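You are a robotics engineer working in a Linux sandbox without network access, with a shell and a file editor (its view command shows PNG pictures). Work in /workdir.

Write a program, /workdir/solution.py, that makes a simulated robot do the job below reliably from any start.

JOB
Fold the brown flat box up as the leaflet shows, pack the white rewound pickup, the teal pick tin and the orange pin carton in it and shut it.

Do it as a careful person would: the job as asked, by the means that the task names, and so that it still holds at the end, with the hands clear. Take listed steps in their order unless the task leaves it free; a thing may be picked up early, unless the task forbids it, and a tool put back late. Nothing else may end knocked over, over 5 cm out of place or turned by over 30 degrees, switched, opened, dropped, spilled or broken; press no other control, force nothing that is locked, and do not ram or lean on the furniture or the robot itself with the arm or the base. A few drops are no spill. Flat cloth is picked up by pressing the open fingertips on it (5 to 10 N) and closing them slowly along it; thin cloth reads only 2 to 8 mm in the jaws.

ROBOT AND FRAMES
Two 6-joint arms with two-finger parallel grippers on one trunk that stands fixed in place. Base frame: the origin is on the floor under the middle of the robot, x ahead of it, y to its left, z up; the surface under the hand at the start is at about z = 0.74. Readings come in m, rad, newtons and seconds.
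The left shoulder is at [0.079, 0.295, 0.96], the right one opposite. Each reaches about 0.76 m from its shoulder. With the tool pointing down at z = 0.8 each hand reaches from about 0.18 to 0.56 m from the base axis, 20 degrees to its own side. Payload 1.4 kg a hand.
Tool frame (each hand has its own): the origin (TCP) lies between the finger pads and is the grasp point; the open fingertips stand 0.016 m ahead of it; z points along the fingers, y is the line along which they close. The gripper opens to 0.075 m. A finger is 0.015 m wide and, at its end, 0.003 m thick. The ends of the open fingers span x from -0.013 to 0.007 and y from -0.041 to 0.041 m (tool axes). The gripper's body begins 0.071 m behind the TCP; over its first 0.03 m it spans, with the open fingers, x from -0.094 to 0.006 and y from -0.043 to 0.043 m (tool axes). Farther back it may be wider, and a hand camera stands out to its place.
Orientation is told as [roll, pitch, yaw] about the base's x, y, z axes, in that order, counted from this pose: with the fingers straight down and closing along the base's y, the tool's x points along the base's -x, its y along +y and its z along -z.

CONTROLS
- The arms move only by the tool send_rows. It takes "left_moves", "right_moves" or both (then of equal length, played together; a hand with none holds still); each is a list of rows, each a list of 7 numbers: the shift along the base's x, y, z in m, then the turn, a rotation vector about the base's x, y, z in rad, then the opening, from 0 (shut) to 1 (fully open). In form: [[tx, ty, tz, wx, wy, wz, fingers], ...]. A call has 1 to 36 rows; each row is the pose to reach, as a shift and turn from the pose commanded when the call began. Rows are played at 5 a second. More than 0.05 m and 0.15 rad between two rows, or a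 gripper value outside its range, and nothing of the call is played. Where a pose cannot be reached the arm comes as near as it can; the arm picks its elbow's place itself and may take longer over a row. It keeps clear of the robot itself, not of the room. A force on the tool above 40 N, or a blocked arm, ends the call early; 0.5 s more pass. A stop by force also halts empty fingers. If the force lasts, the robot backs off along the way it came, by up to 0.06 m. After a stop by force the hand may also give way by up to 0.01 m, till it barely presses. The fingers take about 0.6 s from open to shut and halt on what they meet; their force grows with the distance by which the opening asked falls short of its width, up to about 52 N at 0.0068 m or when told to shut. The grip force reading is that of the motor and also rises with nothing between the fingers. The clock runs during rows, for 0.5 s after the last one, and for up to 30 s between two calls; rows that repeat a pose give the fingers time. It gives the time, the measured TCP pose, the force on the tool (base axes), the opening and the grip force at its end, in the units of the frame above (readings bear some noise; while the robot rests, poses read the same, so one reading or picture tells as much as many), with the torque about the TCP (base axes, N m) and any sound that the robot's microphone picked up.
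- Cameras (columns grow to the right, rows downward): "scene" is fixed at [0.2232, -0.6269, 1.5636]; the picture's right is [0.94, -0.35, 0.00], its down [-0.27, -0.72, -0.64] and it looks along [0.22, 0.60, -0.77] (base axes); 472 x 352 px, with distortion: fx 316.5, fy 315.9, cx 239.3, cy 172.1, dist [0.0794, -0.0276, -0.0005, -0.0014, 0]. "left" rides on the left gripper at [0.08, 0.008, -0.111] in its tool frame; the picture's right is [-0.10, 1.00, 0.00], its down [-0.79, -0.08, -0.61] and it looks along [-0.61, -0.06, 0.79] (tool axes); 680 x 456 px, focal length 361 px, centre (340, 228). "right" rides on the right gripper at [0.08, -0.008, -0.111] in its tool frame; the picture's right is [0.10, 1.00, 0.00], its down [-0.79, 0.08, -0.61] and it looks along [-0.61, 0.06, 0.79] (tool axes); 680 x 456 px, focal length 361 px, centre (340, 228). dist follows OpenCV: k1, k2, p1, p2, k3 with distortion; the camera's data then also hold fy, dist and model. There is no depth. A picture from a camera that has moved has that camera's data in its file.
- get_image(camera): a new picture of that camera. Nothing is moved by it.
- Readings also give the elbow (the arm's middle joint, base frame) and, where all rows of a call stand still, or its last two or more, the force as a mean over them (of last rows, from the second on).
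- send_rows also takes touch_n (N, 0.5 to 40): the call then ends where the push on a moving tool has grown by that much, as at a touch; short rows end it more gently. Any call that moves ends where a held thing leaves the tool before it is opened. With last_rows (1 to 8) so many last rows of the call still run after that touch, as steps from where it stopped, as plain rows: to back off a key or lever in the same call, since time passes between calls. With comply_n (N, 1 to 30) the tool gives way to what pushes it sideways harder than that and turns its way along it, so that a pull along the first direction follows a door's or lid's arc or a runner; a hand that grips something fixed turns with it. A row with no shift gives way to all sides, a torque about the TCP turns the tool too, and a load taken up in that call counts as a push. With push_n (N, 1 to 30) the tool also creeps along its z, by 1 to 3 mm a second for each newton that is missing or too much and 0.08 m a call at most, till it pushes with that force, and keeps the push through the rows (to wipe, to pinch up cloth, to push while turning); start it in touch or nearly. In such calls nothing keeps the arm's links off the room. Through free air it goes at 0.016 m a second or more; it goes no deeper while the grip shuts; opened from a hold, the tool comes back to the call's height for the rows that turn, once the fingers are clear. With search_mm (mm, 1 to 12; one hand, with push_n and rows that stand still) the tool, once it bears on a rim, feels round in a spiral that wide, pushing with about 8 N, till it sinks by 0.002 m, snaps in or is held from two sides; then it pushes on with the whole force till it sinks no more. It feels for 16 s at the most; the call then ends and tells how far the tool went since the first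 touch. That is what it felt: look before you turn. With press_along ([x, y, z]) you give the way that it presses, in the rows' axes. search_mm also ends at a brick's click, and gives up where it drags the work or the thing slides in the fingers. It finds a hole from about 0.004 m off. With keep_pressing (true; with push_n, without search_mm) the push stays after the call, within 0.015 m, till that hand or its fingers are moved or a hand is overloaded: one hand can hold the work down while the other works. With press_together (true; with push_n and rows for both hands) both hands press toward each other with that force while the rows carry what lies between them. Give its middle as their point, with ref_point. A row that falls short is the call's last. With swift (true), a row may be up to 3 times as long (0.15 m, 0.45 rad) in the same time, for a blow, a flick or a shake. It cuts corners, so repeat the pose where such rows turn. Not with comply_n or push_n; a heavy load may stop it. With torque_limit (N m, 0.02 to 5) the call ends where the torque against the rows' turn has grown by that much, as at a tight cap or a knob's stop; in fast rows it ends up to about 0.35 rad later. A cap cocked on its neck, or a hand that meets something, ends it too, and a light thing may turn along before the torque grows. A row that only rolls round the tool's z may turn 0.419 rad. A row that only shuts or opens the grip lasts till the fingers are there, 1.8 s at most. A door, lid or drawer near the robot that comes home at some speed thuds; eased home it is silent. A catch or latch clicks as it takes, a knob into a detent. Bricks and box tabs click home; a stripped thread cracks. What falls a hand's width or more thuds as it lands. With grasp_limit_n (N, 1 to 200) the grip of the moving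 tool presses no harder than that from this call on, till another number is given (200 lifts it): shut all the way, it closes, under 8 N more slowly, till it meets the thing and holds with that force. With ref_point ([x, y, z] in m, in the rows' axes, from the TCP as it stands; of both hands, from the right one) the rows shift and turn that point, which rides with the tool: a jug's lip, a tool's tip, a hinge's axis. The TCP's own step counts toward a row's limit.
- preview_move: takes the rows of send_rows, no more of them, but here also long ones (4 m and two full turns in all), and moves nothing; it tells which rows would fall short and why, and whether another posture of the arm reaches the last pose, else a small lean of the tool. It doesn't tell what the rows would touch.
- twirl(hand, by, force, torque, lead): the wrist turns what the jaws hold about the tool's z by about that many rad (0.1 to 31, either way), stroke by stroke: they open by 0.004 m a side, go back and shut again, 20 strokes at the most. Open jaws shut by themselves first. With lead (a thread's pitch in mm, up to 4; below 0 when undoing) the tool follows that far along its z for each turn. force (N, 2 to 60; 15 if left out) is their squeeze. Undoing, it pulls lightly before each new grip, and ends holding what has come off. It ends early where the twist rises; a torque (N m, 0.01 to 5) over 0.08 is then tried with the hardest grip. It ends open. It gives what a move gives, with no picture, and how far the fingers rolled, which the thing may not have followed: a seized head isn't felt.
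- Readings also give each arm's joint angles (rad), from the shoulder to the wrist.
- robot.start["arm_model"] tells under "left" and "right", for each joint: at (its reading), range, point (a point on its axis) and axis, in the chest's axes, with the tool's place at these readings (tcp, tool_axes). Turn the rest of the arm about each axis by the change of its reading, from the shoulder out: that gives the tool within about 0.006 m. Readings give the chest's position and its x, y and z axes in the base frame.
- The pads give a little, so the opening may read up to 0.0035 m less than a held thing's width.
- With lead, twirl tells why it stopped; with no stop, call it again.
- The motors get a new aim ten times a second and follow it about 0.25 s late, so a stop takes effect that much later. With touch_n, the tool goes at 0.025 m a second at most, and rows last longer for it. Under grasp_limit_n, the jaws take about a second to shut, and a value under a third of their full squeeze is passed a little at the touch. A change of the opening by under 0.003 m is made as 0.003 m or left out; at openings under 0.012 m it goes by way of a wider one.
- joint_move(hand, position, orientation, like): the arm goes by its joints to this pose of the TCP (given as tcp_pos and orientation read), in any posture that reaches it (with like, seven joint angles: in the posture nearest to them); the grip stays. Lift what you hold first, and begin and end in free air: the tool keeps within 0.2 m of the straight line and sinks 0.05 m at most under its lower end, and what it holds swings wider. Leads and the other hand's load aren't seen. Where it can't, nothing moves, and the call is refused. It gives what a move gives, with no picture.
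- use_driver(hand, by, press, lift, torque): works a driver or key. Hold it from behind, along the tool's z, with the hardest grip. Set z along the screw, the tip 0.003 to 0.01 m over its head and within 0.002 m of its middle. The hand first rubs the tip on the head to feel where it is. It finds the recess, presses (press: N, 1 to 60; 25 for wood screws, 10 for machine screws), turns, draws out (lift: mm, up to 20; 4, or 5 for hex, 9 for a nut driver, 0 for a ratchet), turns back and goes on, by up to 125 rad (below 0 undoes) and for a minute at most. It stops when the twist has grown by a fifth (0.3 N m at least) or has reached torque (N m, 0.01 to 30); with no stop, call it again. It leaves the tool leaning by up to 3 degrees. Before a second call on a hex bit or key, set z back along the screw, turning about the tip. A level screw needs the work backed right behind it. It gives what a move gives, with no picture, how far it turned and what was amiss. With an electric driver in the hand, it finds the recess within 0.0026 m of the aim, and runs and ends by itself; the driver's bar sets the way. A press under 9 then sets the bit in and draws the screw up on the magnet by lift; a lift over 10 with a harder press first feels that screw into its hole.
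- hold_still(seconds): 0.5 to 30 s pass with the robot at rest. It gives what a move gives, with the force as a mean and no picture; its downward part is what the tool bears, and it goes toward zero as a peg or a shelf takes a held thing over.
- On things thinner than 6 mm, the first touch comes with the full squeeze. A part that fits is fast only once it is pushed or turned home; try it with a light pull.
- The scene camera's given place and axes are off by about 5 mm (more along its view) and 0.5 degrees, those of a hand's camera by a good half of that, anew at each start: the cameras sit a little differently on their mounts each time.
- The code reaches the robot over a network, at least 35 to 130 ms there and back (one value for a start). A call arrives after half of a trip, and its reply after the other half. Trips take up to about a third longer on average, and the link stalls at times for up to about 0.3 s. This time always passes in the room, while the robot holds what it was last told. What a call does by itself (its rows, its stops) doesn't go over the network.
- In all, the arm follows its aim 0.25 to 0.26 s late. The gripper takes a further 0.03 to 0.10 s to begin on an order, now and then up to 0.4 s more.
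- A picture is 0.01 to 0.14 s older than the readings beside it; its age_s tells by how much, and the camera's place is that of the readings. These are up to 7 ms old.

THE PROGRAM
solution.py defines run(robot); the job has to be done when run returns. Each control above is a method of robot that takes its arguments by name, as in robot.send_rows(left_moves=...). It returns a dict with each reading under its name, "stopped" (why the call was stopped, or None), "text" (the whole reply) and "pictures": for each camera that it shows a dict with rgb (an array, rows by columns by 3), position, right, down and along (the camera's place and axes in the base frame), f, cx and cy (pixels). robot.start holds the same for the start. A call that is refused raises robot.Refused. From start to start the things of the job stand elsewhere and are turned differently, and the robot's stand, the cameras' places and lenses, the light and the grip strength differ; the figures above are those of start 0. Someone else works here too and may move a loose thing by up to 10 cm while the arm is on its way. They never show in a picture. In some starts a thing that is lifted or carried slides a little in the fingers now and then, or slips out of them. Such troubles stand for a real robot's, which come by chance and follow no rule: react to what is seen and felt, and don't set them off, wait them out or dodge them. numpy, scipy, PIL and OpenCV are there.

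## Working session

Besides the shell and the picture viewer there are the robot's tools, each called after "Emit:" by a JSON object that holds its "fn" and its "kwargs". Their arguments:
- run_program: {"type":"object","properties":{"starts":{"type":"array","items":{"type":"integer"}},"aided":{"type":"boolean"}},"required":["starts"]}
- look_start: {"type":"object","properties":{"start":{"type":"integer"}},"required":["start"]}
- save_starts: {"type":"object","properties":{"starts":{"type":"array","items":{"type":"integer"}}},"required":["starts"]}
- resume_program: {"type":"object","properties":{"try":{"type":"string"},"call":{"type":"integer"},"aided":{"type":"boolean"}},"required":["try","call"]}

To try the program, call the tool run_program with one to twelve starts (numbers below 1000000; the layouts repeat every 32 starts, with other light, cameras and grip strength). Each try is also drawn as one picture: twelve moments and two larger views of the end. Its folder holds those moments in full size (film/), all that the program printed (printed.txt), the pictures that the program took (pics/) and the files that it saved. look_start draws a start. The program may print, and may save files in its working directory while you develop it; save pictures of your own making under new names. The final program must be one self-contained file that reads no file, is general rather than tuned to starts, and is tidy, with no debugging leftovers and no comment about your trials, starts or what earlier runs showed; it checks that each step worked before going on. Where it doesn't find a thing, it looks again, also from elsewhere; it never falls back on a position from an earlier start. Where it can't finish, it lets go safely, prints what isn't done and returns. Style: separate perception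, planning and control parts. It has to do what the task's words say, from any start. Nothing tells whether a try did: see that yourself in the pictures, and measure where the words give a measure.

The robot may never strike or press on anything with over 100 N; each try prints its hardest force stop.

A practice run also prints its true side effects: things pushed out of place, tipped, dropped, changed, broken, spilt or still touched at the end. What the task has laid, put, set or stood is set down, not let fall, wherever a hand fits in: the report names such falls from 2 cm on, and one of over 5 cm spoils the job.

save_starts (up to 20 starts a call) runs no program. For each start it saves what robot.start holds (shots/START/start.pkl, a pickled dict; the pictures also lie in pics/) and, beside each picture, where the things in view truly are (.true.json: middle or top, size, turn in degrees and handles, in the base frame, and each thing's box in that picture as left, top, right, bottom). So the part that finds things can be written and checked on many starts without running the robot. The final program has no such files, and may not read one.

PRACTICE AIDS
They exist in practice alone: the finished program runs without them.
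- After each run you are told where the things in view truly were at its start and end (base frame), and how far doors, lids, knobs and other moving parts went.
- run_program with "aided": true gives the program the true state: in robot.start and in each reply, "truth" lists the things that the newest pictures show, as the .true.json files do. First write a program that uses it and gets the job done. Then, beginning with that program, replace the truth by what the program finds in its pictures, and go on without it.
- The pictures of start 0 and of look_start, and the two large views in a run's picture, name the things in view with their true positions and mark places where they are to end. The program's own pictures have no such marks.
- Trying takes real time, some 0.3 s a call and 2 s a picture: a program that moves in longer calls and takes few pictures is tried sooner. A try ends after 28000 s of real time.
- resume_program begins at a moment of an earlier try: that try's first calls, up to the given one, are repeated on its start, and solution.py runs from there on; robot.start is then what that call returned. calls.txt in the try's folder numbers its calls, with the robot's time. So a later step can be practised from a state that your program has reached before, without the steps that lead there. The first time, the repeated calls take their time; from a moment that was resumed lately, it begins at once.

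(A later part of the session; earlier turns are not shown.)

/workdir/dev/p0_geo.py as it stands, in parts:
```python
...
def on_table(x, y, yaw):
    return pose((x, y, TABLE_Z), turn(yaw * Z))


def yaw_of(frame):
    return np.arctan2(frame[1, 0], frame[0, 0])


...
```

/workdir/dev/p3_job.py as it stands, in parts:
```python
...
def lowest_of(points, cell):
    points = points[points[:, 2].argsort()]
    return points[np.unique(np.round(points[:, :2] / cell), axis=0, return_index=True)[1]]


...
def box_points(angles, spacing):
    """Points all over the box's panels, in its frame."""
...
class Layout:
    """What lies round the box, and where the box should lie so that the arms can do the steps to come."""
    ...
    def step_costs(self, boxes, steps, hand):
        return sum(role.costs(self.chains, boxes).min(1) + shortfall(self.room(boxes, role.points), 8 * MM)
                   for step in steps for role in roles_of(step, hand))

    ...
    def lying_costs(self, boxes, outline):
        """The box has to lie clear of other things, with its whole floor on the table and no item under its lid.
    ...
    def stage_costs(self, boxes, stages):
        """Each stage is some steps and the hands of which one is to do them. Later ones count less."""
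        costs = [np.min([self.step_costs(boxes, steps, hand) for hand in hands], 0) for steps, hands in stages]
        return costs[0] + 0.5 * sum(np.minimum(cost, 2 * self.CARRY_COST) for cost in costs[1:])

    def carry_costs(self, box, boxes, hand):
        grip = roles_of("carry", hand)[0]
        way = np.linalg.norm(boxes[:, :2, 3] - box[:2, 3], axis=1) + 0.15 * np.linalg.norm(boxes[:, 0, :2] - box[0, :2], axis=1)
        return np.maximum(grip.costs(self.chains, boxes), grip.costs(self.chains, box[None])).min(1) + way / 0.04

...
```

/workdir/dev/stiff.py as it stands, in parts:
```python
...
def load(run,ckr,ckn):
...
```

View /workdir/tmp/m.png

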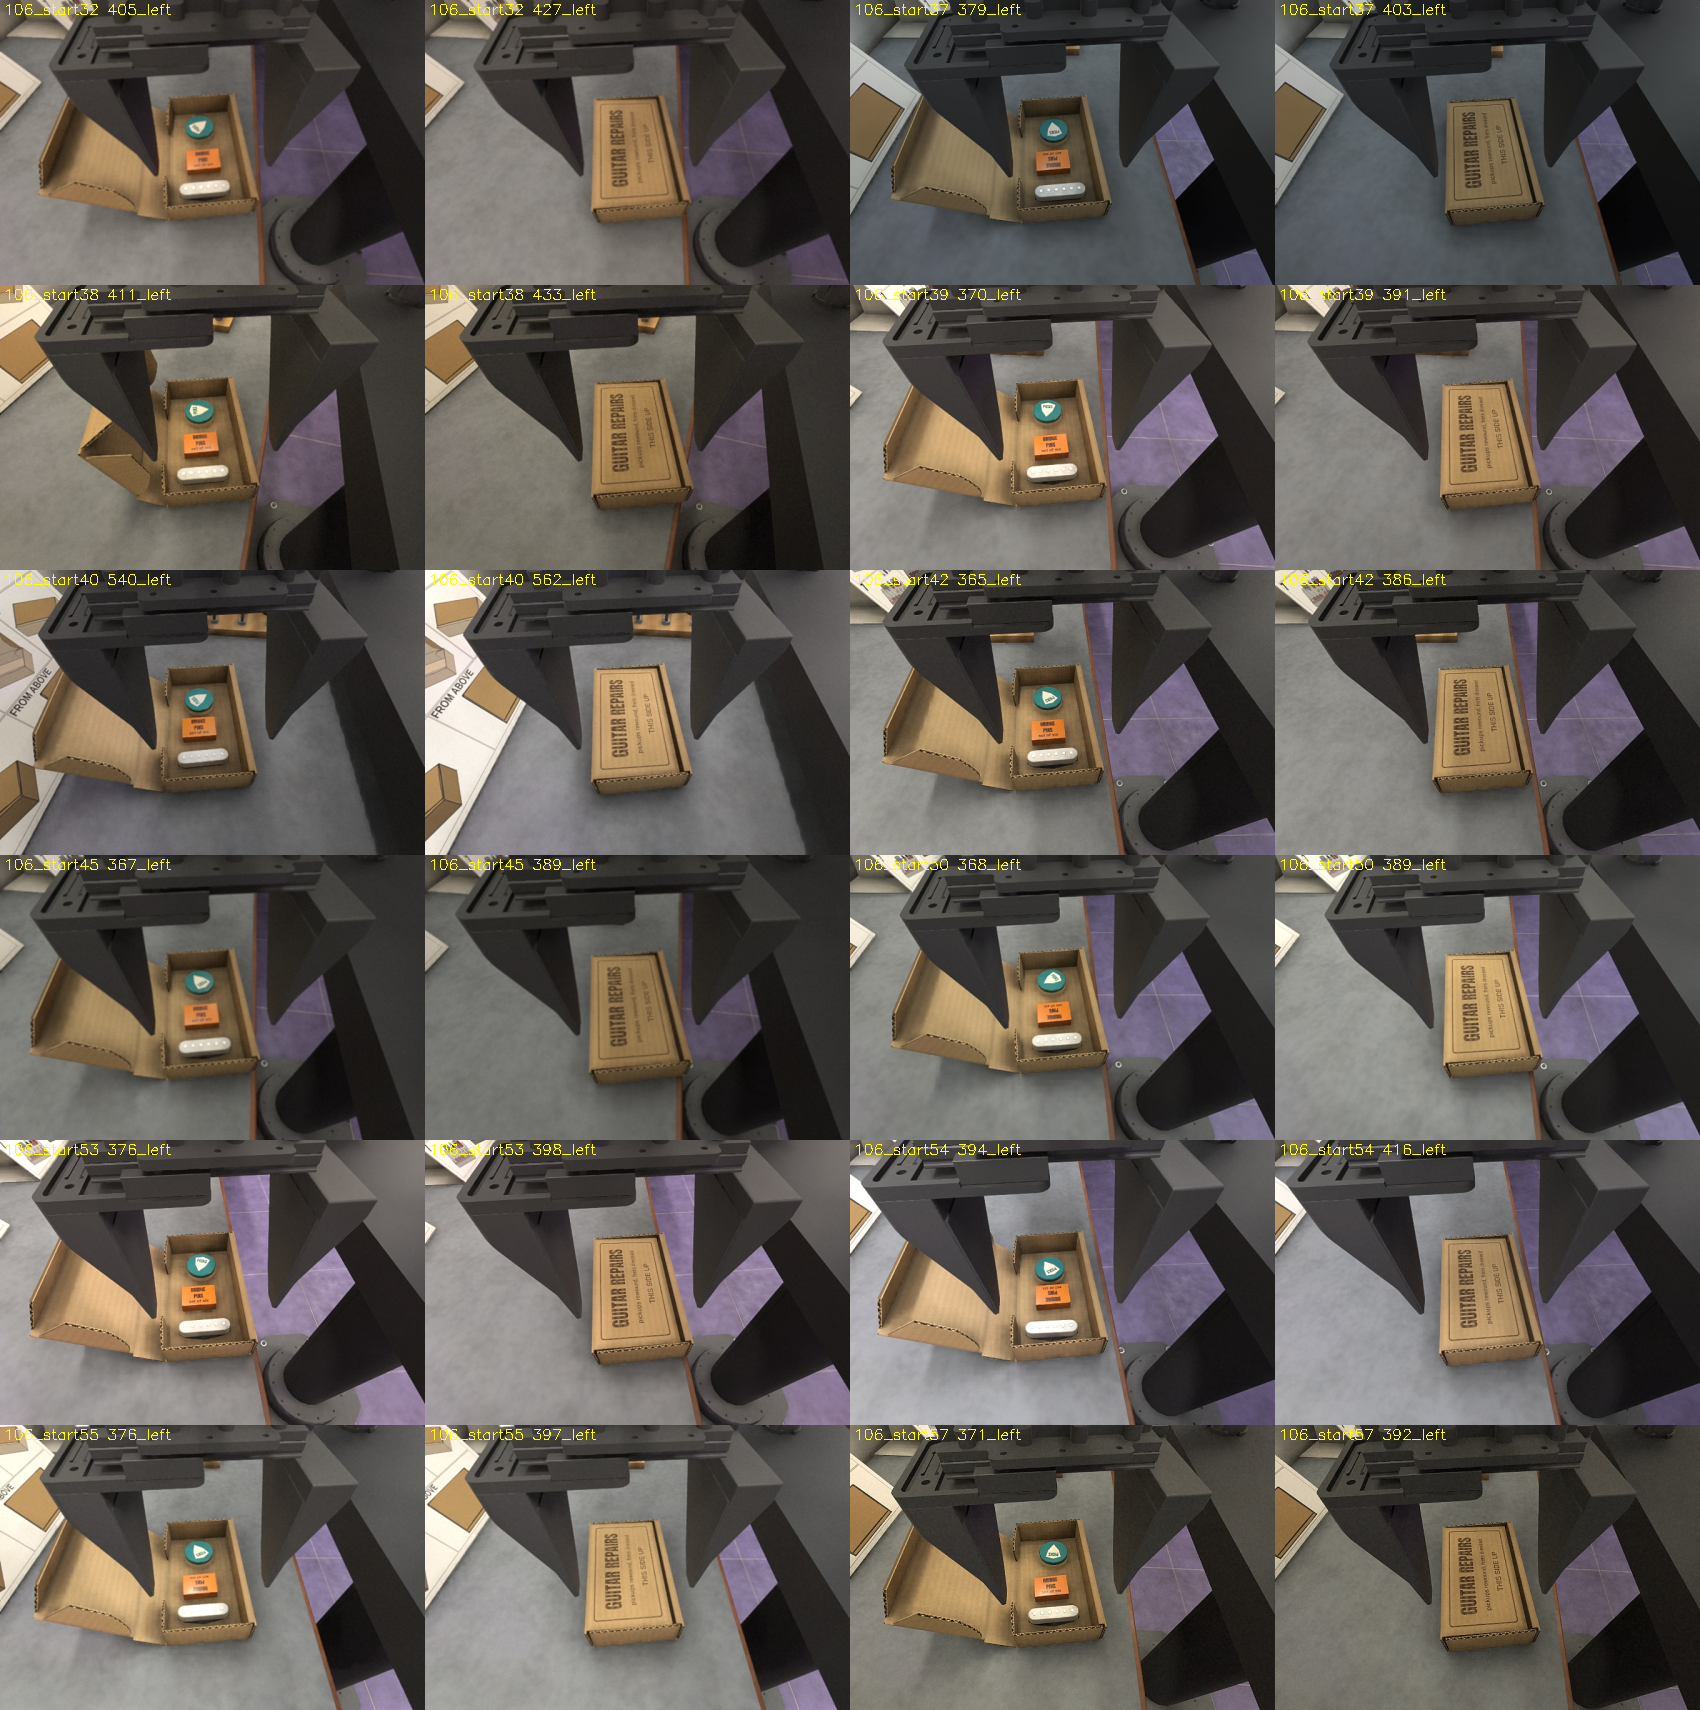

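```bash
cd /workdir; cat tmp/short.sh; grep -n -E 'carry|eases catch|^catch|setback|eases roll|^roll' runs/106_start40/log.txt | cut -c1-220 | head -60
```

```text
#!/bin/bash
# usage: short.sh run pattern
f=/workdir/runs/$1/log.txt; [ -f $f ] || f=/workdir/runs/$1/printed.txt
sed -E 's/ (LS|RS)=(89|9[0-3]) / /g; s/ (LS|RS)=(89|9[0-3]) / /g; s/ (lfe|rfe|lbe|rbe)=(8[0-9]|90)\b//g; s/ box\[[^]]*\] -?[0-9]+ t0//' $f | grep -E "${2:-.}" | cut -c1-${3:-170}
28:carry left [300.  149.3] -87.0
48:carry left [300.   65.1] -94.0
67:carry left [300.  151.2] -87.0
87:catch right 0
88:  eases catch [([0.0, 7.0, 0.0], np.float64(33.0)), ([0.0, 0.0, 0.0], np.float64(0.0))]
89:catch: the right hand is out of reach at [0.2 0.1 0.8]
90:[158] 486s setback: LS=90 RS=92 lfe=86 rfe=87 lbe=84 rbe=81 top=1 IW=1 rw=1 box[304, 149, 741] -86 t0 |l tip[-190.0, -22.2, 124.3] P[-0.8, -0.3, 2.6] w0 |r tip[69.9, -60.0, 161.5] P[0.1, -0.2, 3.2] w0
92:catch right 1
93:  eases catch [([0.0, 7.0, 0.0], np.float64(33.0)), ([0.0, 0.0, 0.0], np.float64(0.0))]
94:catch: the right hand is out of reach at [0.2 0.1 0.8]
95:[165] 505s setback: LS=90 RS=92 lfe=86 rfe=87 lbe=84 rbe=81 top=1 IW=1 rw=1 box[304, 149, 741] -86 t0 |l tip[-190.0, -18.7, 126.1] P[0.6, 0.1, -2.7] w0 |r tip[69.2, -61.4, 164.3] P[0.1, 0.2, 0.4] w0
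97:catch right 2
98:  eases catch [([0.0, 7.0, 0.0], np.float64(33.0)), ([0.0, 0.0, 0.0], np.float64(0.0))]
99:catch: the right hand is out of reach at [0.2 0.1 0.8]
100:[172] 526s setback: LS=90 RS=92 lfe=86 rfe=87 lbe=84 rbe=81 top=1 IW=1 rw=1 box[304, 149, 741] -86 t0 |l tip[-190.3, -19.0, 124.6] P[-0.2, -0.3, 0.7] w0 |r tip[67.1, -58.2, 165.4] P[-0.3, 0.8, -5.0] w0
101:carry left [300.  117.1] -122.99999999999999
106:catch left 3
107:  eases catch [([0.0, 7.0, 0.0], np.float64(9.5)), ([0.0, 14.0, 0.0], np.float64(0.5))]
117:catch: the finger lost the inner wall's edge
118:[196] 594s setback: LS=90 RS=92 lfe=86 rfe=87 lbe=84 rbe=81 FW=6 box[302, 117, 741] -121 t0 |l tip[-34.7, -41.8, 76.8] P[-0.4, -0.1, 0.8] w72 |r tip[32.3, -1.1, 0.4] P[-1.7, 2.8, -15.2] w0
120:catch left 4
121:  eases catch [([0.0, 7.0, 0.0], np.float64(11.6)), ([0.0, 14.0, 0.0], np.float64(0.5))]
131:catch: the finger lost the inner wall's edge
132:[213] 636s setback: LS=90 RS=91 lfe=86 rfe=87 lbe=84 rbe=81 FW=8 IW=1 box[302, 118, 741] -120 t0 |l tip[-35.3, -41.0, 75.1] P[-0.8, -0.1, 1.2] w72 |r tip[32.9, -1.2, 0.3] P[-2.4, 2.4, -15.8] w0
133:carry left [320.  140.2] -136.0
138:catch left 5
139:  eases catch [([0.0, 0.0, 0.0], np.float64(0.0)), ([0.0, 14.0, 0.0], np.float64(0.5))]
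150:carry left [307.  129.1] -119.99999999999999
155:roll left 0
156:  eases roll [([-7.0, 0.0, 0.0], np.float64(7.9)), ([0.0, 8.0, 0.0], np.float64(0.2))]
167:carry left [300.   45.9] -100.0
195:carry left [320.   51.8] -100.0
209:carry left [346.   20.6] -76.99999999999999
238:carry left [366.  46.] -80.0
```

```bash
cd /workdir/dev; cat p2_ctl.py
```

```text
from p1_vis import *  # DEV
# ============================================================================
# Control
# ============================================================================

OPENING = 75 * MM
TIP = np.array([1.5, 0, 16]) * MM
LET_GO, OUT_OF_REACH = "left the tool", "out of reach"


class GiveUp(Exception):
    """The job can't go on."""


class Setback(Exception):
    """A step went wrong in a way that may be put right."""


class Blocked(Exception):
    """An item can't be seen, or no way to take it is clear."""


class Arm:
    """One arm: what it was told, what it reads, and how its true pose differs from that."""

    FLEX = np.array([0.0, 0.0007, 0.0042, 0.017, 0.008, 0.0])
    STIFFNESS = np.array([300.0, 200.0, 200.0, 17.0, 13.3, 11.5])
    FRICTION = np.array([1.0, 1.0, 0.8, 0.07, 0.03, 0.05])

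    def __init__(self, start, hand):
        self.hand = hand
        self.chain = Chain(start, hand)
        self.offsets = np.zeros(6)
        self.mount = np.zeros(6)
        self.grip = min(1.0, start[hand + "_width"] / OPENING)
        self.update(start)
        self.told = self.read
        self.aim, self.effort = self.read, np.zeros(3)
        self.adrift = False

    def update(self, reply):
        orientation = Rotation.from_euler("xyz", reply[self.hand + "_orientation"]).as_matrix()
        self.read = pose(reply[self.hand + "_tcp_pos"], orientation @ TOOL_DOWN)
        self.joints = self.chain.solve(self.read, np.array(reply[self.hand + "_joint angles"])[Chain.JOINTS])[0]
        self.width = reply[self.hand + "_width"]
        self.force = np.array(reply[self.hand + "_force"])

    def bend(self, joints, offsets=None):
        """By how much the true joint angles exceed the read ones."""
        tool, points, axes = self.chain.links(joints)
        centres = np.array([(points[1] + points[2]) / 2, 0.375 * points[2] + 0.625 * points[3],
                            apply(tool, [-0.04, 0, -0.13])])
        weights = np.array([(14, 16, 12), (14, 16, 12), (0, 16, 12), (0, 0, 12), (0, 0, 12), (0, 0, 12)])
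        torques = -np.cross(axes, weights @ centres - weights.sum(1)[:, None] * points)[:, 2]
        return (self.offsets if offsets is None else offsets) + self.FLEX * torques

    def true_tool(self, joints, offsets=None):
        return self.chain.forward(joints + self.bend(joints, offsets))

    def true_camera(self, shot, offsets=None, mount=None):
        on_tool = inverse(self.chain.forward(shot.joints)) @ shot.told
        return nudged(self.true_tool(shot.joints, offsets) @ on_tool, self.mount if mount is None else mount)

    @property
    def tool(self):
        """Where the tool truly is."""
        return self.true_tool(self.joints)

    @property
    def way(self):
        """The waypoint that it was last given."""
        return Way(self.aim, self.grip * OPENING, self.effort)

    def rest_here(self, adrift=False):
        self.told, self.aim, self.effort, self.adrift = self.read, self.tool, np.zeros(3), adrift

    def levers(self, joints):
        """The torque in each joint for a force at the fingertips."""
        tool, points, axes = self.chain.links(joints)
        return np.cross(axes, apply(tool, TIP) - points)

    @property
    def push(self):
        """The force with which the fingertips push, judged by how far the joints trail their aims."""
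        torques = (self.chain.solve(self.told, self.joints)[0] - self.joints) * self.STIFFNESS
        return np.linalg.lstsq(self.levers(self.joints) / self.FRICTION[:, None], torques / self.FRICTION, None)[0]

    def order_for(self, way, joints):
        """The pose to tell so that the tool pushes with a waypoint's effort at its true pose.

        Also gives the joint angles there, and by how much the arm falls short of it.
        """
        bend = self.bend(joints)
        true, miss = self.chain.solve(way.pose, joints + bend)
        joints = true - self.bend(true - bend)
        told = joints + self.levers(joints) @ way.effort / self.STIFFNESS
        order = self.chain.forward(told)
        shift = self.chain.way_off_chest(order, way.width)
        return pose(shift) @ order, joints, miss + max(0.0, -self.chain.margin(told)) * 0.2 + np.linalg.norm(shift)

    def adopt(self, offsets, mount):
        """Takes on calibrated joint offsets and a camera mount."""
        self.offsets, self.mount = offsets, mount
        self.aim = self.true_tool(self.chain.solve(self.told, self.joints)[0])
        near = self.chain.solve(hand_pose((0.25, 0.55 * self.chain.points[0, 1], TABLE_Z)), self.joints)[0]
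        self.chain.drift = apply(self.true_tool(near), -0.08 * Z) - apply(self.chain.forward(near), -0.08 * Z)


class Rig:
    """The two arms and the cameras."""

    def __init__(self, robot):
        self.robot = robot
        self.arms = {hand: Arm(robot.start, hand) for hand in HANDS}
        self.reply = robot.start
        self.heard = []

    def take(self, reply):
        self.reply = reply
        for arm in self.arms.values():
            arm.update(reply)
        self.heard += [line for line in reply["text"].splitlines() if "sound" in line or "click" in line]

    @property
    def clicks(self):
        return "".join(self.heard).count("click")

    def shot_of(self, camera, picture):
        if camera not in self.arms:
            return Shot(picture)
        shot = Shot(picture, camera, self.arms[camera].joints)
        shot.camera = self.arms[camera].true_camera(shot)
        shot.hide_gripper(self.arms[camera].read, self.arms[camera].width)
        return shot

    def look(self, camera):
        return self.shot_of(camera, self.robot.get_image(camera=camera)["pictures"][camera])

    def wait(self, seconds=0.5):
        self.take(self.robot.hold_still(seconds=seconds))

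    def move(self, step=0.03, swing=0.12, rest=0, grip=None, retries=3, strict=True, **paths):
        """Takes the hands through lists of waypoints, in step with each other, with a limit on the grip (N).

        Card that slides out of the jaws stops a call too; the move then goes on, up to so many retries.
        Any other stop, or a pose out of reach, is a setback if the move is strict.
        """
        now = {hand: self.arms[hand].way for hand in paths}
        pushing = {hand: [arm.way] for hand, arm in self.arms.items() if arm.effort.any()}
        rows = {hand: [] for hand in paths}
        for index in range(max(map(len, paths.values()))):
            goals = {hand: path[index].after(now[hand]) if index < len(path) else now[hand]
                     for hand, path in paths.items()}
            count = max(now[hand].rows_to(goals[hand], step, swing) for hand in paths)
            for hand in paths:
                rows[hand] += [now[hand].toward(goals[hand], k / count) for k in range(1, count + 1)]
            now = goals
        rows = {hand: ways + ways[-1:] * rest for hand, ways in rows.items()}
        orders = {hand: self.orders(hand, ways, strict) for hand, ways in rows.items()}
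        for first in range(0, len(next(iter(orders.values()))), 36):
            stopped, row = self.send({hand: order[first:first + 36] for hand, order in orders.items()}, grip)
            if stopped and LET_GO in stopped and retries:
                print("   resumed", first + row)  # DEV
                left_over = {hand: ways[first + row:] for hand, ways in rows.items()}
                return self.move(step, swing, 0, grip, retries - 1, strict, **{**pushing, **left_over})
            if stopped and strict:
                raise Setback(stopped)
            if stopped:
                return

    def fly(self, goals, **options):
        """Takes each hand to one waypoint through free air."""
        paths = {hand: unwinding(self.arms[hand].chain, self.arms[hand].aim, goal) for hand, goal in goals.items()}
        self.move(**paths, step=0.04, **options)
        self.settle(*goals)

    def orders(self, hand, ways, strict):
        """The pose to tell for each waypoint, none of them more than a row's length from the one before."""
        arm, result = self.arms[hand], []
        joints, told = arm.joints, arm.told
        for way in ways:
            order, joints, miss = arm.order_for(way, joints)
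            if miss > way.leeway and strict:
                raise Setback(f"the {hand} hand is {OUT_OF_REACH} at {np.round(way.pose[:3, 3], 3)}")
            shift, angle = distance(told, order)
            told = blend(told, order, 1 / max(1, shift / 0.049, angle / 0.147))
            result.append((told, way))
        return result

    def send(self, orders, grip):
        """Plays rows. Gives why they were cut short, or None, and the last row that was begun."""
        arguments = {"grasp_limit_n": grip} if grip else {}
        for hand, order in orders.items():
            told = self.arms[hand].told
            arguments[hand + "_moves"] = [[*map(float, goal[:3, 3] - told[:3, 3]),
                                           *map(float, turn_vector(goal[:3, :3] @ told[:3, :3].T)),
                                           float(np.clip(way.width / OPENING, 0, 1))] for goal, way in order]
        self.take(self.robot.send_rows(**arguments))
        short = [line for line in self.reply["text"].splitlines() if OUT_OF_REACH in line]
        stopped = self.reply["stopped"] or "".join(short) or None
        named = re.search(r"row (\d+)", stopped or "")
        for hand, order in orders.items():
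            arm = self.arms[hand]
            row = min(int(named[1]), len(order)) - 1 if named else len(order) - 1
            arm.told, way = order[row]
            arm.aim, arm.grip, arm.effort = way.pose, way.width / OPENING, way.effort
        for hand in HANDS if self.reply["stopped"] else orders if short else ():
            self.arms[hand].rest_here(adrift=True)
        return stopped, row

    def settle(self, *hands):
        """After a stop an arm's commanded pose is known only roughly. In free air it gets a new one: the pose that it has."""
        for hand, arm in self.arms.items():
            if arm.adrift and hand in hands:
                self.take(self.robot.joint_move(hand=hand, position=list(self.reply[hand + "_tcp_pos"]),
                                                orientation=list(self.reply[hand + "_orientation"]),
                                                like=list(self.reply[hand + "_joint angles"])))
                arm.rest_here()


class Way:
    """A waypoint: the tool's true pose, its opening and the force that it pushes with. None keeps a value."""

    def __init__(self, pose=None, width=None, effort=(0.0, 0.0, 0.0)):
        self.pose, self.width, self.effort = pose, width, np.array(effort, float)

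    @property
    def leeway(self):
        """By how much the hand may fall short of it: more in the air above the box than at work."""
        return 30 * MM if apply(self.pose, TIP)[2] > TABLE_Z + 0.065 and not self.effort.any() else 8 * MM

    def after(self, last):
        return Way(last.pose if self.pose is None else self.pose, last.width if self.width is None else self.width,
                   self.effort)

    def toward(self, goal, share):
        return Way(blend(self.pose, goal.pose, share), self.width + share * (goal.width - self.width),
                   self.effort + share * (goal.effort - self.effort))

    def strained(self):
        """About the pose that the soft arm has to be told for this."""
        wrist = apply(self.pose, (-0.044, 0, -0.2))
        swing = np.cross(apply(self.pose, TIP) - wrist, self.effort) / 14
        return pose(self.effort * [1.2, 1.2, 0.6] * MM) @ about(wrist, swing) @ self.pose

    def rows_to(self, goal, step, swing):
        force = np.linalg.norm(goal.effort - self.effort)
        shift, angle = distance(self.pose, goal.pose)
        return int(np.ceil(max(1, shift / step + force / 15, force / 4, angle / swing + force / 8,
                               abs(goal.width - self.width) / (0.35 * OPENING)) - 1e-3))


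def hand_pose(tip, yaw=0.0, lean=(0.0, 0.0), finger=0.0):
    """The tool's pose with a fingertip at a point.

    The hand is turned by yaw, and then its top leans over by the vector lean (rad) about that fingertip.
    finger is the tip's place along the closing line.
    """
    rotation = turn(np.cross(Z, [*lean, 0.0])) @ turn(yaw * Z) @ TOOL_DOWN
    return pose(np.asarray(tip) - rotation @ (TIP + finger * Y), rotation)


def unwinding(chain, start, goal):
    """The way to a waypoint, on which the wrist doesn't turn through the end of its range."""
    def roll(tool):
        outward = tool[:2, 3] - chain.points[0, :2]
        return wrap(yaw_of(tool) + np.pi - np.arctan2(outward[1], outward[0]))

    change = roll(goal.pose) - roll(start)
    halfway = pose((start + goal.pose)[:3, 3] / 2 + 0.02 * Z, turn((yaw_of(start) + np.pi + change / 2) * Z) @ TOOL_DOWN)
    return [Way(halfway, goal.width), goal] if abs(change) > 2.4 else [goal]


def calibrate(rig, fits):
    """Fits both arms' joint offsets and camera mounts to views of the blank and of the open fingers.

    Gives the blank's pose, or None if the views are too few or disagree, as when it was moved in between.
    """
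    mounts = []
    for hand, arm in rig.arms.items():
        shots = [fit.shot for fit in fits if fit.shot.hand == hand]
        if len(shots) < 4:
            return None
        mounts.append(MountFit(shots, inverse(arm.chain.forward(shots[0].joints)) @ shots[0].told, OPENING))
    print("mounts", [round(float(m.share), 2) for m in mounts])  # DEV
    guess = fits[0].box
    start = np.array([*guess[:2, 3], yaw_of(guess)])
    spread = np.r_[[0.015, 0.015, 0.03, 0.06, 0.06, 0.06], MountFit.SPREAD]
    slack = np.diag(np.r_[[0.003] * 3, [0.0007] * 3] ** 2)
    weights = [np.linalg.cholesky(np.linalg.inv(np.linalg.inv(fit.information) + slack)).T for fit in fits]

    def split(x):
        return dict(zip(HANDS, x[:24].reshape(2, 12) * spread)), on_table(*(start + 0.02 * x[24:]))

    def residuals(x):
        errors, box = split(x)
        result = [np.r_[error[:6] / spread[:6], 0.7 * mount.weight @ (error[6:] - mount.change)]
                  for error, mount in zip(errors.values(), mounts)]
        for fit, weight in zip(fits, weights):
            error = errors[fit.shot.hand]
            seen = rig.arms[fit.shot.hand].true_camera(fit.shot, error[:6], error[6:]) @ fit.view
            gap = inverse(box) @ seen
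            result.append(weight @ np.r_[turn_vector(gap[:3, :3]), gap[:3, 3]])
        return np.concatenate(result)

    first = np.concatenate([np.r_[np.zeros(6), mount.change] / spread for mount in mounts] + [np.zeros(3)])
    solution = least_squares(residuals, first, loss="soft_l1", f_scale=2.0, max_nfev=20)
    errors, box = split(solution.x)
    print("misfits", np.abs(solution.fun[24:]).reshape(-1, 6).max(1))  # DEV
    if np.abs(solution.fun[24:]).max() > 8:
        return None
    for hand, error in errors.items():
        rig.arms[hand].adopt(error[:6], error[6:])
    return box
```

```bash
cd /workdir; sed -n 1,12p runs/106_start40/log.txt | cut -c1-260; sed -n 64,92p runs/106_start40/log.txt | cut -c1-230; ls runs/106_start40 | head -20; cat dev/h.py
```

```text
mounts [1.0, 1.0]
misfits [1.7 1.4 1.3 1.  1.9 2.2 1.  1.3 2.4 0.9 2.7 1.8]
fits [(142, 0.98), (121, 0.98), (115, 0.97), (155, 0.89), (171, 0.97), (128, 0.94), (146, 0.97), (129, 0.94), (109, 0.94), (147, 0.88), (180, 0.83), (155, 0.95)]
box [238.8 137.9] -123.96023649269152
items {'pickup': array([391., 320.]), 'tin': array([ 329., -118.]), 'carton': array([ 228., -108.])} 0.152
  [30] fit side l n151 s0.99 d[3.1, -0.4, 0.2] -0.2 
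side left 0
  eases side [([0.0, 0.0, 0.0], np.float64(0.0)), ([-10.0, 22.0, 25.0], np.float64(3.0)), ([0.0, 0.0, 0.0], np.float64(0.0))]
[31] 85s felt 4.9:  box[242, 138, 741] -123 t0 |r tip[50.0, 22.5, 5.9] P[-2.4, -2.6, -5.8] w0
[33] 89s touch:  box[242, 138, 741] -123 t0 |l tip[-150.1, -0.2, 0.3] P[-0.2, -0.2, -7.9] w0
[34] 91s push:  box[242, 138, 741] -123 t0 |l tip[-140.4, -3.8, -0.1] P[16.6, 1.2, -2.1] w0
[35] 92s eased:  box[242, 138, 741] -123 t0 |l tip[-140.8, -4.1, -0.0] P[16.9, 1.2, 2.3] w0
[111] 322s felt 2.4: LS=91 RS=92 lfe=86 rfe=-41 lbe=-40 rbe=-41 top=1 rw=1 box[305, 68, 741] -92 t0 |r tip[55.0, -13.1, 3.4] P[-1.3, -0.0, -2.4] w0
[113] 328s back: LS=92 RS=92 lfe=86 rfe=-41 lbe=146 rbe=-41 top=1 box[305, 68, 741] -92 t0 |l tip[-72.2, 24.8, 11.5] P[-0.5, -0.2, 2.6] w0
  [120] fit ears l n197 s0.88 d[-0.6, -1.3, 1.9] 0.4 LS?=89/92 lfe?=90/86 lbe?=84/84
carry left [300.  151.2] -87.0
  [123] fit side l n208 s0.89 d[0.1, 0.1, 2.0] -0.0 LS=82/92
[125] 379s gripped: LS=91 RS=92 lfe=86 rfe=-41 lbe=84 rbe=-41 top=1 box[305, 65, 742] -92 t0 |l tip[-95.7, 8.2, 22.9] P[0.2, -0.2, -1.0] w2
[126] 382s drawn: LS=90 lfe=86 lbe=84 top=1 box[304, 150, 742] -86 t0 |l tip[-182.8, -5.5, 22.6] P[0.4, -0.2, -1.7] w2
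  [131] fit ears r n225 s0.85 d[-0.2, -0.2, 1.2] 0.1 
ears right 0
  eases front ear [([0.0, 17.0, 0.0], np.float64(3.6)), ([0.0, 0.0, 0.0], np.float64(0.0))]
[132] 396s felt 2.9: LS=90 RS=92 rfe=-41 lbe=84 rbe=-41 top=1 rw=1 box[304, 150, 742] -86 t0 |l tip[-54.5, 138.9, 3.9] P[1.2, 0.7, -4.8] w0
[134] 402s front: LS=90 RS=96 lfe=86 rfe=42 lbe=84 FW=-3 top=1 IW=1 BW=1 box[304, 150, 742] -86 t1 |r tip[72.8, -87.3, 12.9] P[-4.3, 0.7, -3.5] w0
[137] 415s astride: LS=90 RS=93 rfe=10 lbe=84 rbe=-41 top=1 IW=1 box[304, 150, 742] -86 t0 |r tip[73.4, -70.9, 25.7] P[-2.7, -0.5, -4.6] w68
[138] 420s ear held: LS=90 RS=92 rfe=50 lbe=84 rbe=-41 top=1 IW=1 box[304, 150, 742] -86 t0 |r tip[76.3, -72.4, 24.0] P[-2.5, 0.1, -3.9] w3
[140] 426s held anew: RS=92 lfe=86 rfe=78 lbe=84 rbe=-41 top=1 IW=1 box[304, 150, 742] -86 t0 |r tip[71.8, -61.1, 24.8] P[-0.6, 0.3, 0.0] w2
[141] 430s twisted: LS=90 RS=93 rfe=151 lbe=84 rbe=-41 FW=-1 top=1 IW=1 box[304, 150, 742] -86 t1 |r tip[85.5, -31.0, 24.8] P[-0.9, 0.7, -1.1] w3
[143] 437s back: RS=92 lfe=86 rfe=88 lbe=84 rbe=-41 top=1 IW=1 box[304, 150, 742] -86 t0 |r tip[71.0, -56.4, 25.4] P[-0.8, 0.9, -1.8] w3
[144] 439s let go: LS=90 RS=92 rfe=87 lbe=84 rbe=-41 top=1 IW=1 box[304, 150, 742] -86 t0 |r tip[67.3, -53.4, 78.8] P[-0.0, 0.2, -0.4] w24
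  eases back ear [([0.0, 0.0, 0.0], np.float64(0.0)), ([0.0, 0.0, 0.0], np.float64(0.0))]
[146] 446s felt 2.9: LS=90 RS=92 lfe=86 rfe=87 lbe=84 rbe=-41 top=1 IW=1 box[304, 150, 741] -86 t0 |l tip[-54.0, -8.3, 3.9] P[4.6, -0.8, -11.4] w0
[148] 453s back: LS=90 RS=87 lfe=86 rfe=87 lbe=84 rbe=142 top=1 IW=1 rw=1 box[304, 150, 741] -86 t0 |r tip[73.2, 25.9, 13.5] P[-0.6, -0.5, -2.5] w0
  [155] fit ears r n203 s0.84 d[0.6, 0.2, 2.1] 0.1 RS?=95/92 rfe?=89/87 rbe?=80/81
  [158] fit catch r n143 s0.83 d[-0.1, 0.4, 2.2] -0.3 RS=98/92
catch right 0
  eases catch [([0.0, 7.0, 0.0], np.float64(33.0)), ([0.0, 0.0, 0.0], np.float64(0.0))]
catch: the right hand is out of reach at [0.2 0.1 0.8]
[158] 486s setback: LS=90 RS=92 lfe=86 rfe=87 lbe=84 rbe=81 top=1 IW=1 rw=1 box[304, 149, 741] -86 t0 |l tip[-190.0, -22.2, 124.3] P[-0.8, -0.3, 2.6] w0 |r tip[69.9, -60.0, 161.5] P[0.1, -0.2, 3.2] w0
  [165] fit catch r n142 s0.81 d[-0.4, -0.9, 1.6] 0.1 FW?=0/0 RS=102/92
catch right 1
calls.txt
ck_back5_0.pkl
ck_carton_0.pkl
ck_catch8_0.pkl
ck_catch8_1.pkl
ck_catch8_2.pkl
ck_catch8_3.pkl
ck_catch8_4.pkl
ck_catch8_5.pkl
ck_ears10_0.pkl
ck_ears9_0.pkl
ck_flap2_0.pkl
ck_lip6_0.pkl
ck_over.pkl
ck_pickup_0.pkl
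ck_pickup_1.pkl
ck_r130.pkl
ck_roll7_0.pkl
ck_s0.pkl
ck_shut1_0.pkl
"""experiment harness"""
from p2_ctl import *
import pickle,os,time,sys
from collections import Counter
np.set_printoptions(precision=1,suppress=True,linewidth=220)
SIGN={'left':1,'right':-1}
class Log:
    def __init__(s,robot): s.r=robot; s.start=robot.start; s.Refused=robot.Refused; s.log=[('start',{},robot.start)]; s.n=0; s.truth={}; s.eat(robot.start)
    def eat(s,o):
        s.fresh={t['name'].replace('brown flat box','').strip():t for t in o.get('truth') or []}; s.truth.update(s.fresh)
    def __getattr__(s,n):
        def f(**k):
            o=getattr(s.r,n)(**k); s.log.append((n,k,o)); s.n+=1; s.eat(o); return o
        return f
    def save(s): pickle.dump(s.log,open('log.pkl','wb'))
SHORT={'left side':'LS','right side':'RS','left front ear':'lfe','right front ear':'rfe','left back ear':'lbe','right back ear':'rbe','front wall':'FW','wall top':'top','inner wall':'IW','back wall':'BW','lid':'lid','lid flap':'flap','left lid wing':'lw','right lid wing':'rw'}
HIDE=set(); RECS=[]
def ck(rig,name,**extra):
    pickle.dump(dict(n=rig.robot.n,arms=rig.arms,extra=extra),open(f'ck_{name}.pkl','wb')); open('cks.txt','a').write(f'{name} {rig.robot.n}\n')
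def restore(robot,run,name):
    d=pickle.load(open(f'/workdir/runs/{run}/ck_{name}.pkl','rb')); rig=Rig.__new__(Rig); rig.robot=robot; rig.arms=d['arms']; rig.heard=[]; rig.reply=robot.start; robot.n=d['n']
    for a in rig.arms.values():
        if not hasattr(a.chain,'drift'): aim=a.aim; a.adopt(a.offsets,a.mount); a.aim=aim
        if not hasattr(a,'effort'): a.effort=np.zeros(3); a.aim=a.true_tool(a.chain.solve(a.told,a.joints)[0])
    return rig,d['extra']
def rep(rig,B,tag='',hands=HANDS):
    f=rig.robot.fresh; s=f'[{rig.robot.n}] {tag}: '+' '.join(f"{v}={f[k]['now']:.0f}" for k,v in SHORT.items() if k in f and abs(f[k]['now'])>.5 and v not in HIDE)
    if '' in f: b=f['']; s+=f" box{(np.array(b['centre'])*1000).round().astype(int).tolist()} {b['yaw']:.0f} t{b['tilt']}"
    for h in hands:
        a=rig.arms[h]; s+=f" |{h[0]} tip{(apply(inverse(B)@a.tool,TIP)*1000).round(1).tolist()} P{(a.push@B[:3,:3]).round(1).tolist()} w{a.width*1000:.0f}"
    if rig.reply['stopped']: s+=' STOP '+rig.reply['stopped']
    if rig.heard: s+=' '+str(rig.heard); rig.heard=[]
    print(s)
def park(h): return hand_pose((.27,SIGN[h]*.33,.96),-SIGN[h]*.3)
def views(h,c):
    s=SIGN[h]
    return [hand_pose((c[0]-.03,c[1]+s*.10,.89),-s*.9,(0,s*.15)),hand_pose((c[0]-.07,c[1]+s*.03,.92),0),hand_pose((c[0]-.06,c[1]+s*.03,.87),-s*.3,(-.35,0)),hand_pose((c[0]-.04,c[1]-s*.04,.87),s*.7,(0,s*.3))]
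def hp(B,tip,yaw=0,lean=(0,0),finger=0):
    """box frame, mm & degrees; yaw 0 = slanted edge toward lid"""
    return B@hand_pose(np.array(tip)*MM,(yaw+90)*DEG,np.array(lean)*DEG,finger*MM)
def W(B,tip,yaw=0,lean=(0,0),f=(0,0,0),w=0,finger=0):
    return Way(hp(B,tip,yaw,lean,finger),None if w is None else w*MM,B[:3,:3]@np.array(f,float))
def main(go):
    def run(robot):
        robot=Log(robot); out=sys.stdout; sys.stdout=open('log.txt','w',buffering=1)
        try: go(robot)
        except (GiveUp,Setback,Blocked) as e: print('GIVEUP',e)
        finally:
            robot.save(); sys.stdout=out; print(open('log.txt').read().splitlines()[-1][:150])
    return run
NAMES={'left side':'left side','right side':'right side','left front ear':'left front ear','right front ear':'right front ear','left back ear':'left back ear','right back ear':'right back ear','front':'front wall','top':'wall top','inner':'inner wall','back':'back wall','lid':'lid','flap':'lid flap','left wing':'left lid wing','right wing':'right lid wing'}
def true_angles(robot): return {k:robot.truth[v]['now']*DEG for k,v in NAMES.items() if v in robot.truth}
def refit(rig,h,B,angles,loose,spread=(.02,.02,.04,.005,.005,.002)):
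    s=rig.look(h); f=BoxFit(s,B,{k:v*DEG for k,v in angles.items()},np.array(spread),{k:v*DEG for k,v in loose.items()},spans=(20,14,9,6,4,3))
    t=rig.robot.truth['']; Bn=on_table(*f.box[:2,3],yaw_of(f.box))
    print(f'  fit n{f.count} s{f.share:.2f}',(f.box[:3,3]*1000).round(1),round(yaw_of(f.box)/DEG,1),'true',t['centre'],t['yaw'],{k:round(f.angles[k]/DEG) for k in loose})
    return Bn,f
def devjob(robot,run=None,name=None):
    import p4_run
    class J(p4_run.Job):
        def note(s,tag,*hands): rep(s.rig,s.box,f"{s.rig.reply.get('time',0):.0f}s {tag}",hands)
        def ck(s,name): ck(s.rig,name,B=s.box,state={k:v for k,v in s.__dict__.items() if k!='rig'})
        def record(s,step,loose,doubts,fit):
            r=s.rig.robot; tr={k:round(v/DEG) for k,v in true_angles(r).items()}; t=r.truth.get('')
            RECS.append(dict(i=len(r.log)-1,step=step,box=s.box,angles=dict(s.angles),loose=loose,doubts=doubts,truth=tr,tbox=t and truebox(r),hand=fit.shot.hand,arm=pickle.dumps(s.rig.arms[fit.shot.hand])))
            pickle.dump(RECS,open('recs.pkl','wb'))
            off=(apply(inverse(s.box),fit.box[:3,3])/MM).round(1).tolist()
            print(f'  [{r.n}] fit {step} {fit.shot.hand[0]} n{fit.count} s{fit.share:.2f} d{off} {wrap(yaw_of(fit.box)-yaw_of(s.box))/DEG:.1f}',
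                  ' '.join(f"{SHORT[NAMES[k]]}{'?' if k in doubts else ''}={fit.angles[k]/DEG:.0f}/{tr.get(k)}" for k in dict.fromkeys([*doubts,*loose]) if k in doubts or abs(fit.angles[k]/DEG-tr.get(k,0))>5))
    j=J(robot)
    if run:
        j.rig,e=restore(robot,run,name); j.__dict__.update(e.get('state',{})); j.box=e['B']
    return j

def truebox(robot):
    t=robot.truth['']; return on_table(t['centre'][0],t['centre'][1],t['yaw']*DEG)

FRONT_DONE={'left side':90,'right side':90,'left front ear':90,'right front ear':90,'left back ear':84,'right back ear':84,'front':89.5,'top':81,'inner':98}

def logged_shots(run,ckname='cal'):
    log=pickle.load(open(f'/workdir/runs/{run}/log.pkl','rb')); d=pickle.load(open(f'/workdir/runs/{run}/ck_{ckname}.pkl','rb'))
    rig=Rig.__new__(Rig); rig.arms=d['arms']; rig.heard=[]; out=[]
    for n,k,o in log[1:]:
        if n=='get_image':
            if k['camera']!='scene': out.append(rig.shot_of(k['camera'],o['pictures'][k['camera']]))
        elif 'left_tcp_pos' in o: rig.take(o)
    return rig,out,d['extra']['B']
```

View /workdir/runs/106_start40/film.png

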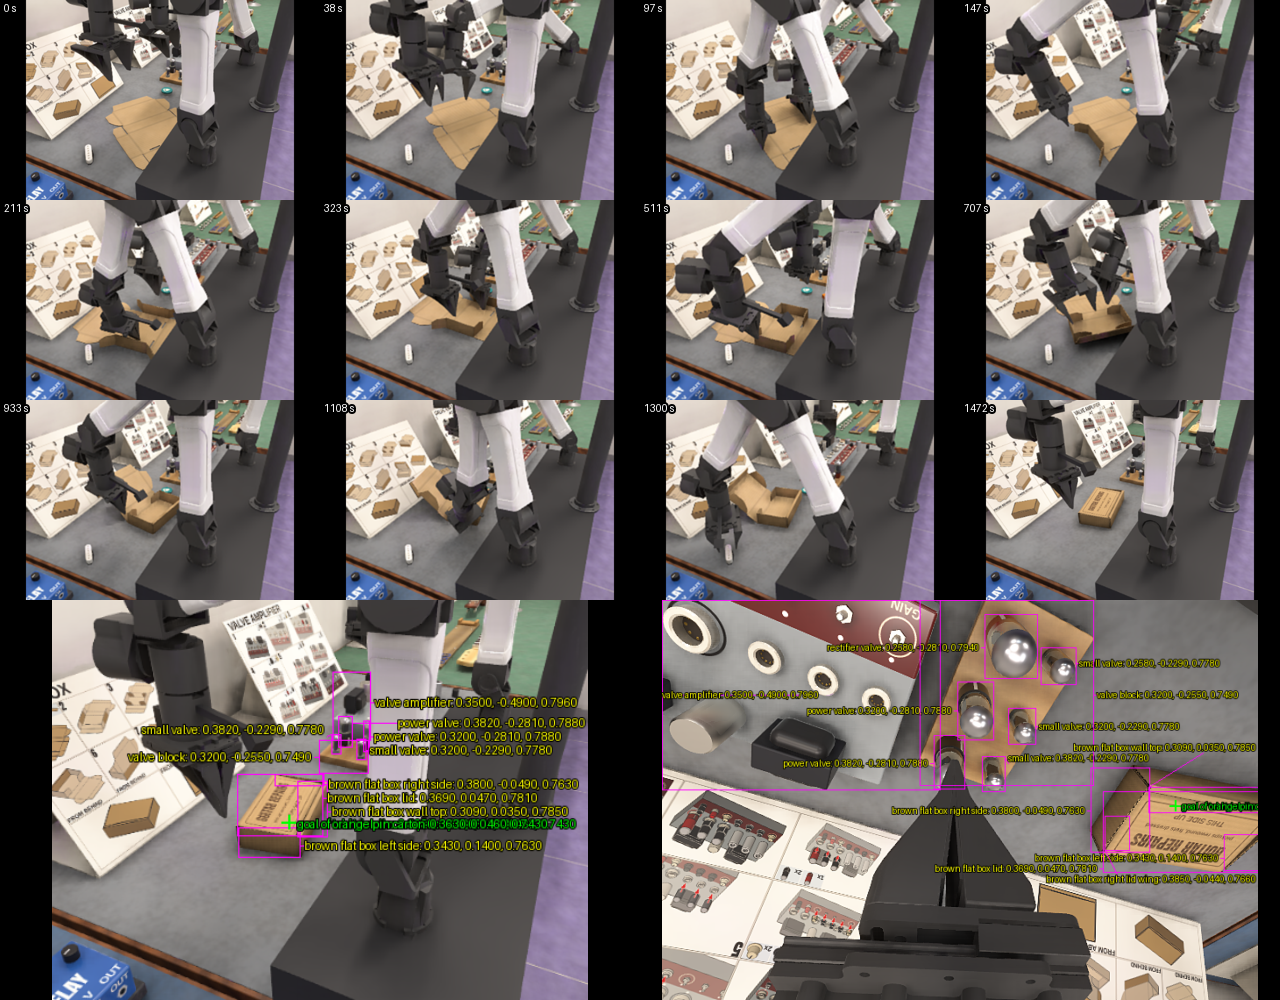

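```bash
cd /workdir; cat > tmp/t40.py <<'E'
import sys; sys.path.insert(0,'/workdir/dev')
from h import *
import p4_run
from p4_run import *
run,name=sys.argv[1:3]
d=pickle.load(open(f'/workdir/runs/{run}/ck_{name}.pkl','rb')); st=d['extra']['state']
lay=Layout(st['chains'],st['table'],st['items']); box=st['box']; stages=st['stages']
outline=lowest_of(box_points(st['angles'],10),16*MM)
here=np.array([*box[:2,3],yaw_of(box)])
print('stages',stages[0])
for p in [here]+[np.array(eval(a))*[MM,MM,DEG] for a in sys.argv[3:]]:
    b=on_table(*p)[None]; hw=on_table(*((p+here)/2))[None]
    print(p/[MM,MM,DEG],'lying',lay.lying_costs(b,outline),'half',lay.lying_costs(hw,outline),'first',[lay.step_costs(b,stages[0][0],h) for h in stages[0][1]],'all',lay.stage_costs(b,stages),'carry',[lay.carry_costs(box,b,h) for h in HANDS])
E
python3 tmp/t40.py 106_start40 catch8_0 "300,117,-123" "320,140,-136"; grep -n -B14 -A3 '^wing:' runs/106_start32/log.txt | cut -c1-200
```

```text
stages (('catch',), ('left', 'right'))
[300.4 150.9 -87.1] lying [1.6] half [1.6] first [array([43.2]), array([33.])] all [46.8] carry [array([0.]), array([0.])]
[ 300.  117. -123.] lying [0.1] half [5.1] first [array([9.1]), array([217.6])] all [36.2] carry [array([3.2]), array([3.2])]
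[ 320.  140. -136.] lying [0.1] half [278.8] first [array([0.5]), array([175.9])] all [32.5] carry [array([3.7]), array([3.7])]
133-wing right 0
134-[231] 694s felt 48.6: LS=90 RS=90 lfe=90 rfe=90 lbe=87 FW=89 top=85 IW=94 BW=45 lw=95 box[383, 13, 741] -80 t0 |l tip[-81.6, -48.1, 49.6] P[-3.5, -0.2, 0.1] w0
135-[232] 695s held: LS=90 RS=90 lfe=90 rfe=90 lbe=86 FW=89 top=85 IW=94 BW=45 lw=95 box[383, 13, 742] -80 t0 |l tip[-85.9, -48.6, 45.9] P[-9.7, -2.0, -6.4] w0
136-[233] 698s behind: LS=90 lfe=90 lbe=86 rbe=86 FW=89 top=85 IW=94 flap=-4 box[383, 13, 742] -80 t0 |r tip[121.0, 136.4, 83.7] P[-1.4, 0.7, -2.8] w60 |l tip[-85.9, -48.4, 45.9] P[-9.7, -2.0, -6.4] w
137-[234] 700s upright: LS=90 RS=90 lfe=90 lbe=89 rbe=89 FW=89 top=85 IW=94 flap=-4 lw=95 rw=2 box[383, 13, 742] -80 t0 |r tip[121.1, 22.8, 116.8] P[0.3, -1.4, 0.6] w60 |l tip[-86.2, -47.0, 46.0] P[-7
138-[235] 703s wing held: LS=90 lfe=90 lbe=89 rbe=89 FW=90 top=85 IW=94 lid=4 flap=-4 lw=95 rw=-3 box[379, 10, 742] -83 t0 |r tip[122.9, 50.8, 116.8] P[-0.7, -0.7, -0.6] w2 |l tip[-86.3, -46.6, 46.1] 
139-[236] 707s twisted: LS=90 RS=90 lfe=90 rbe=89 FW=90 top=85 IW=94 lid=6 flap=-4 lw=95 rw=93 box[379, 10, 742] -83 t0 |r tip[98.9, 27.1, 116.6] P[-2.3, -4.6, -0.5] w2 |l tip[-86.4, -46.5, 45.9] P[-6
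140-[240] 716s let go: LS=90 RS=90 lfe=90 lbe=86 rbe=87 FW=89 top=85 IW=94 lid=1 flap=-4 rw=50 box[380, 11, 741] -82 t0 |r tip[133.3, 71.2, 165.5] P[-0.4, 0.2, -0.0] w24
141-  [243] fit wing r n140 s0.92 d[7.7, -1.4, -1.0] -2.7 BW?=45/46 lid?=1/1 rw?=51/50
142-[244] 745s felt 47.0: LS=90 RS=90 lfe=90 rfe=90 lbe=86 FW=89 top=85 IW=94 BW=46 lw=95 rw=50 box[379, 10, 741] -82 t0 |l tip[-84.4, -47.2, 47.4] P[-1.9, -1.7, 0.2] w0
143-[245] 746s held: LS=90 RS=90 lfe=90 rfe=90 lbe=86 FW=89 top=85 IW=94 BW=46 lw=95 rw=50 box[379, 11, 744] -81 t2 |l tip[-87.8, -45.5, 43.6] P[-4.0, -1.8, -10.2] w0
144-[246] 749s astride: LS=90 RS=90 lfe=90 lbe=86 rbe=87 FW=89 top=85 IW=94 lid=1 flap=-4 rw=50 box[379, 11, 744] -81 t2 |r tip[110.5, 121.8, 102.1] P[-0.6, 0.3, -1.3] w40 |l tip[-87.9, -45.5, 43.6] P
145-[247] 753s pinched: LS=90 RS=90 lfe=90 lbe=86 rbe=86 FW=89 top=85 IW=94 flap=-4 rw=48 box[378, 10, 745] -82 t2 |r tip[109.7, 120.9, 102.3] P[-0.8, 0.7, -1.7] w2 |l tip[-88.0, -45.6, 43.5] P[-4.4, 
146-[249] 757s wing held: LS=89 RS=90 lfe=90 lbe=89 rbe=89 FW=89 top=85 IW=94 flap=-4 lw=95 rw=52 box[378, 10, 741] -82 t0 |r tip[112.7, 31.3, 115.2] P[-0.0, -2.7, -1.7] w2 |l tip[-86.5, -43.8, 43.4] 
147:wing: the right hand is out of reach at [ 0.4 -0.   0.9]
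148-[249] 757s setback: LS=89 RS=90 lfe=90 lbe=89 rbe=89 FW=89 top=85 IW=94 flap=-4 lw=95 rw=52 box[378, 10, 741] -82 t0 |l tip[-86.5, -43.8, 43.4] P[-9.6, -1.0, -6.4] w0 |r tip[112.7, 31.3, 115.2] P[
149-carry left [387.    2.5] -80.0
150-  [257] fit side l n179 s0.93 d[-20.4, -36.2, 0.1] -16.6 
```

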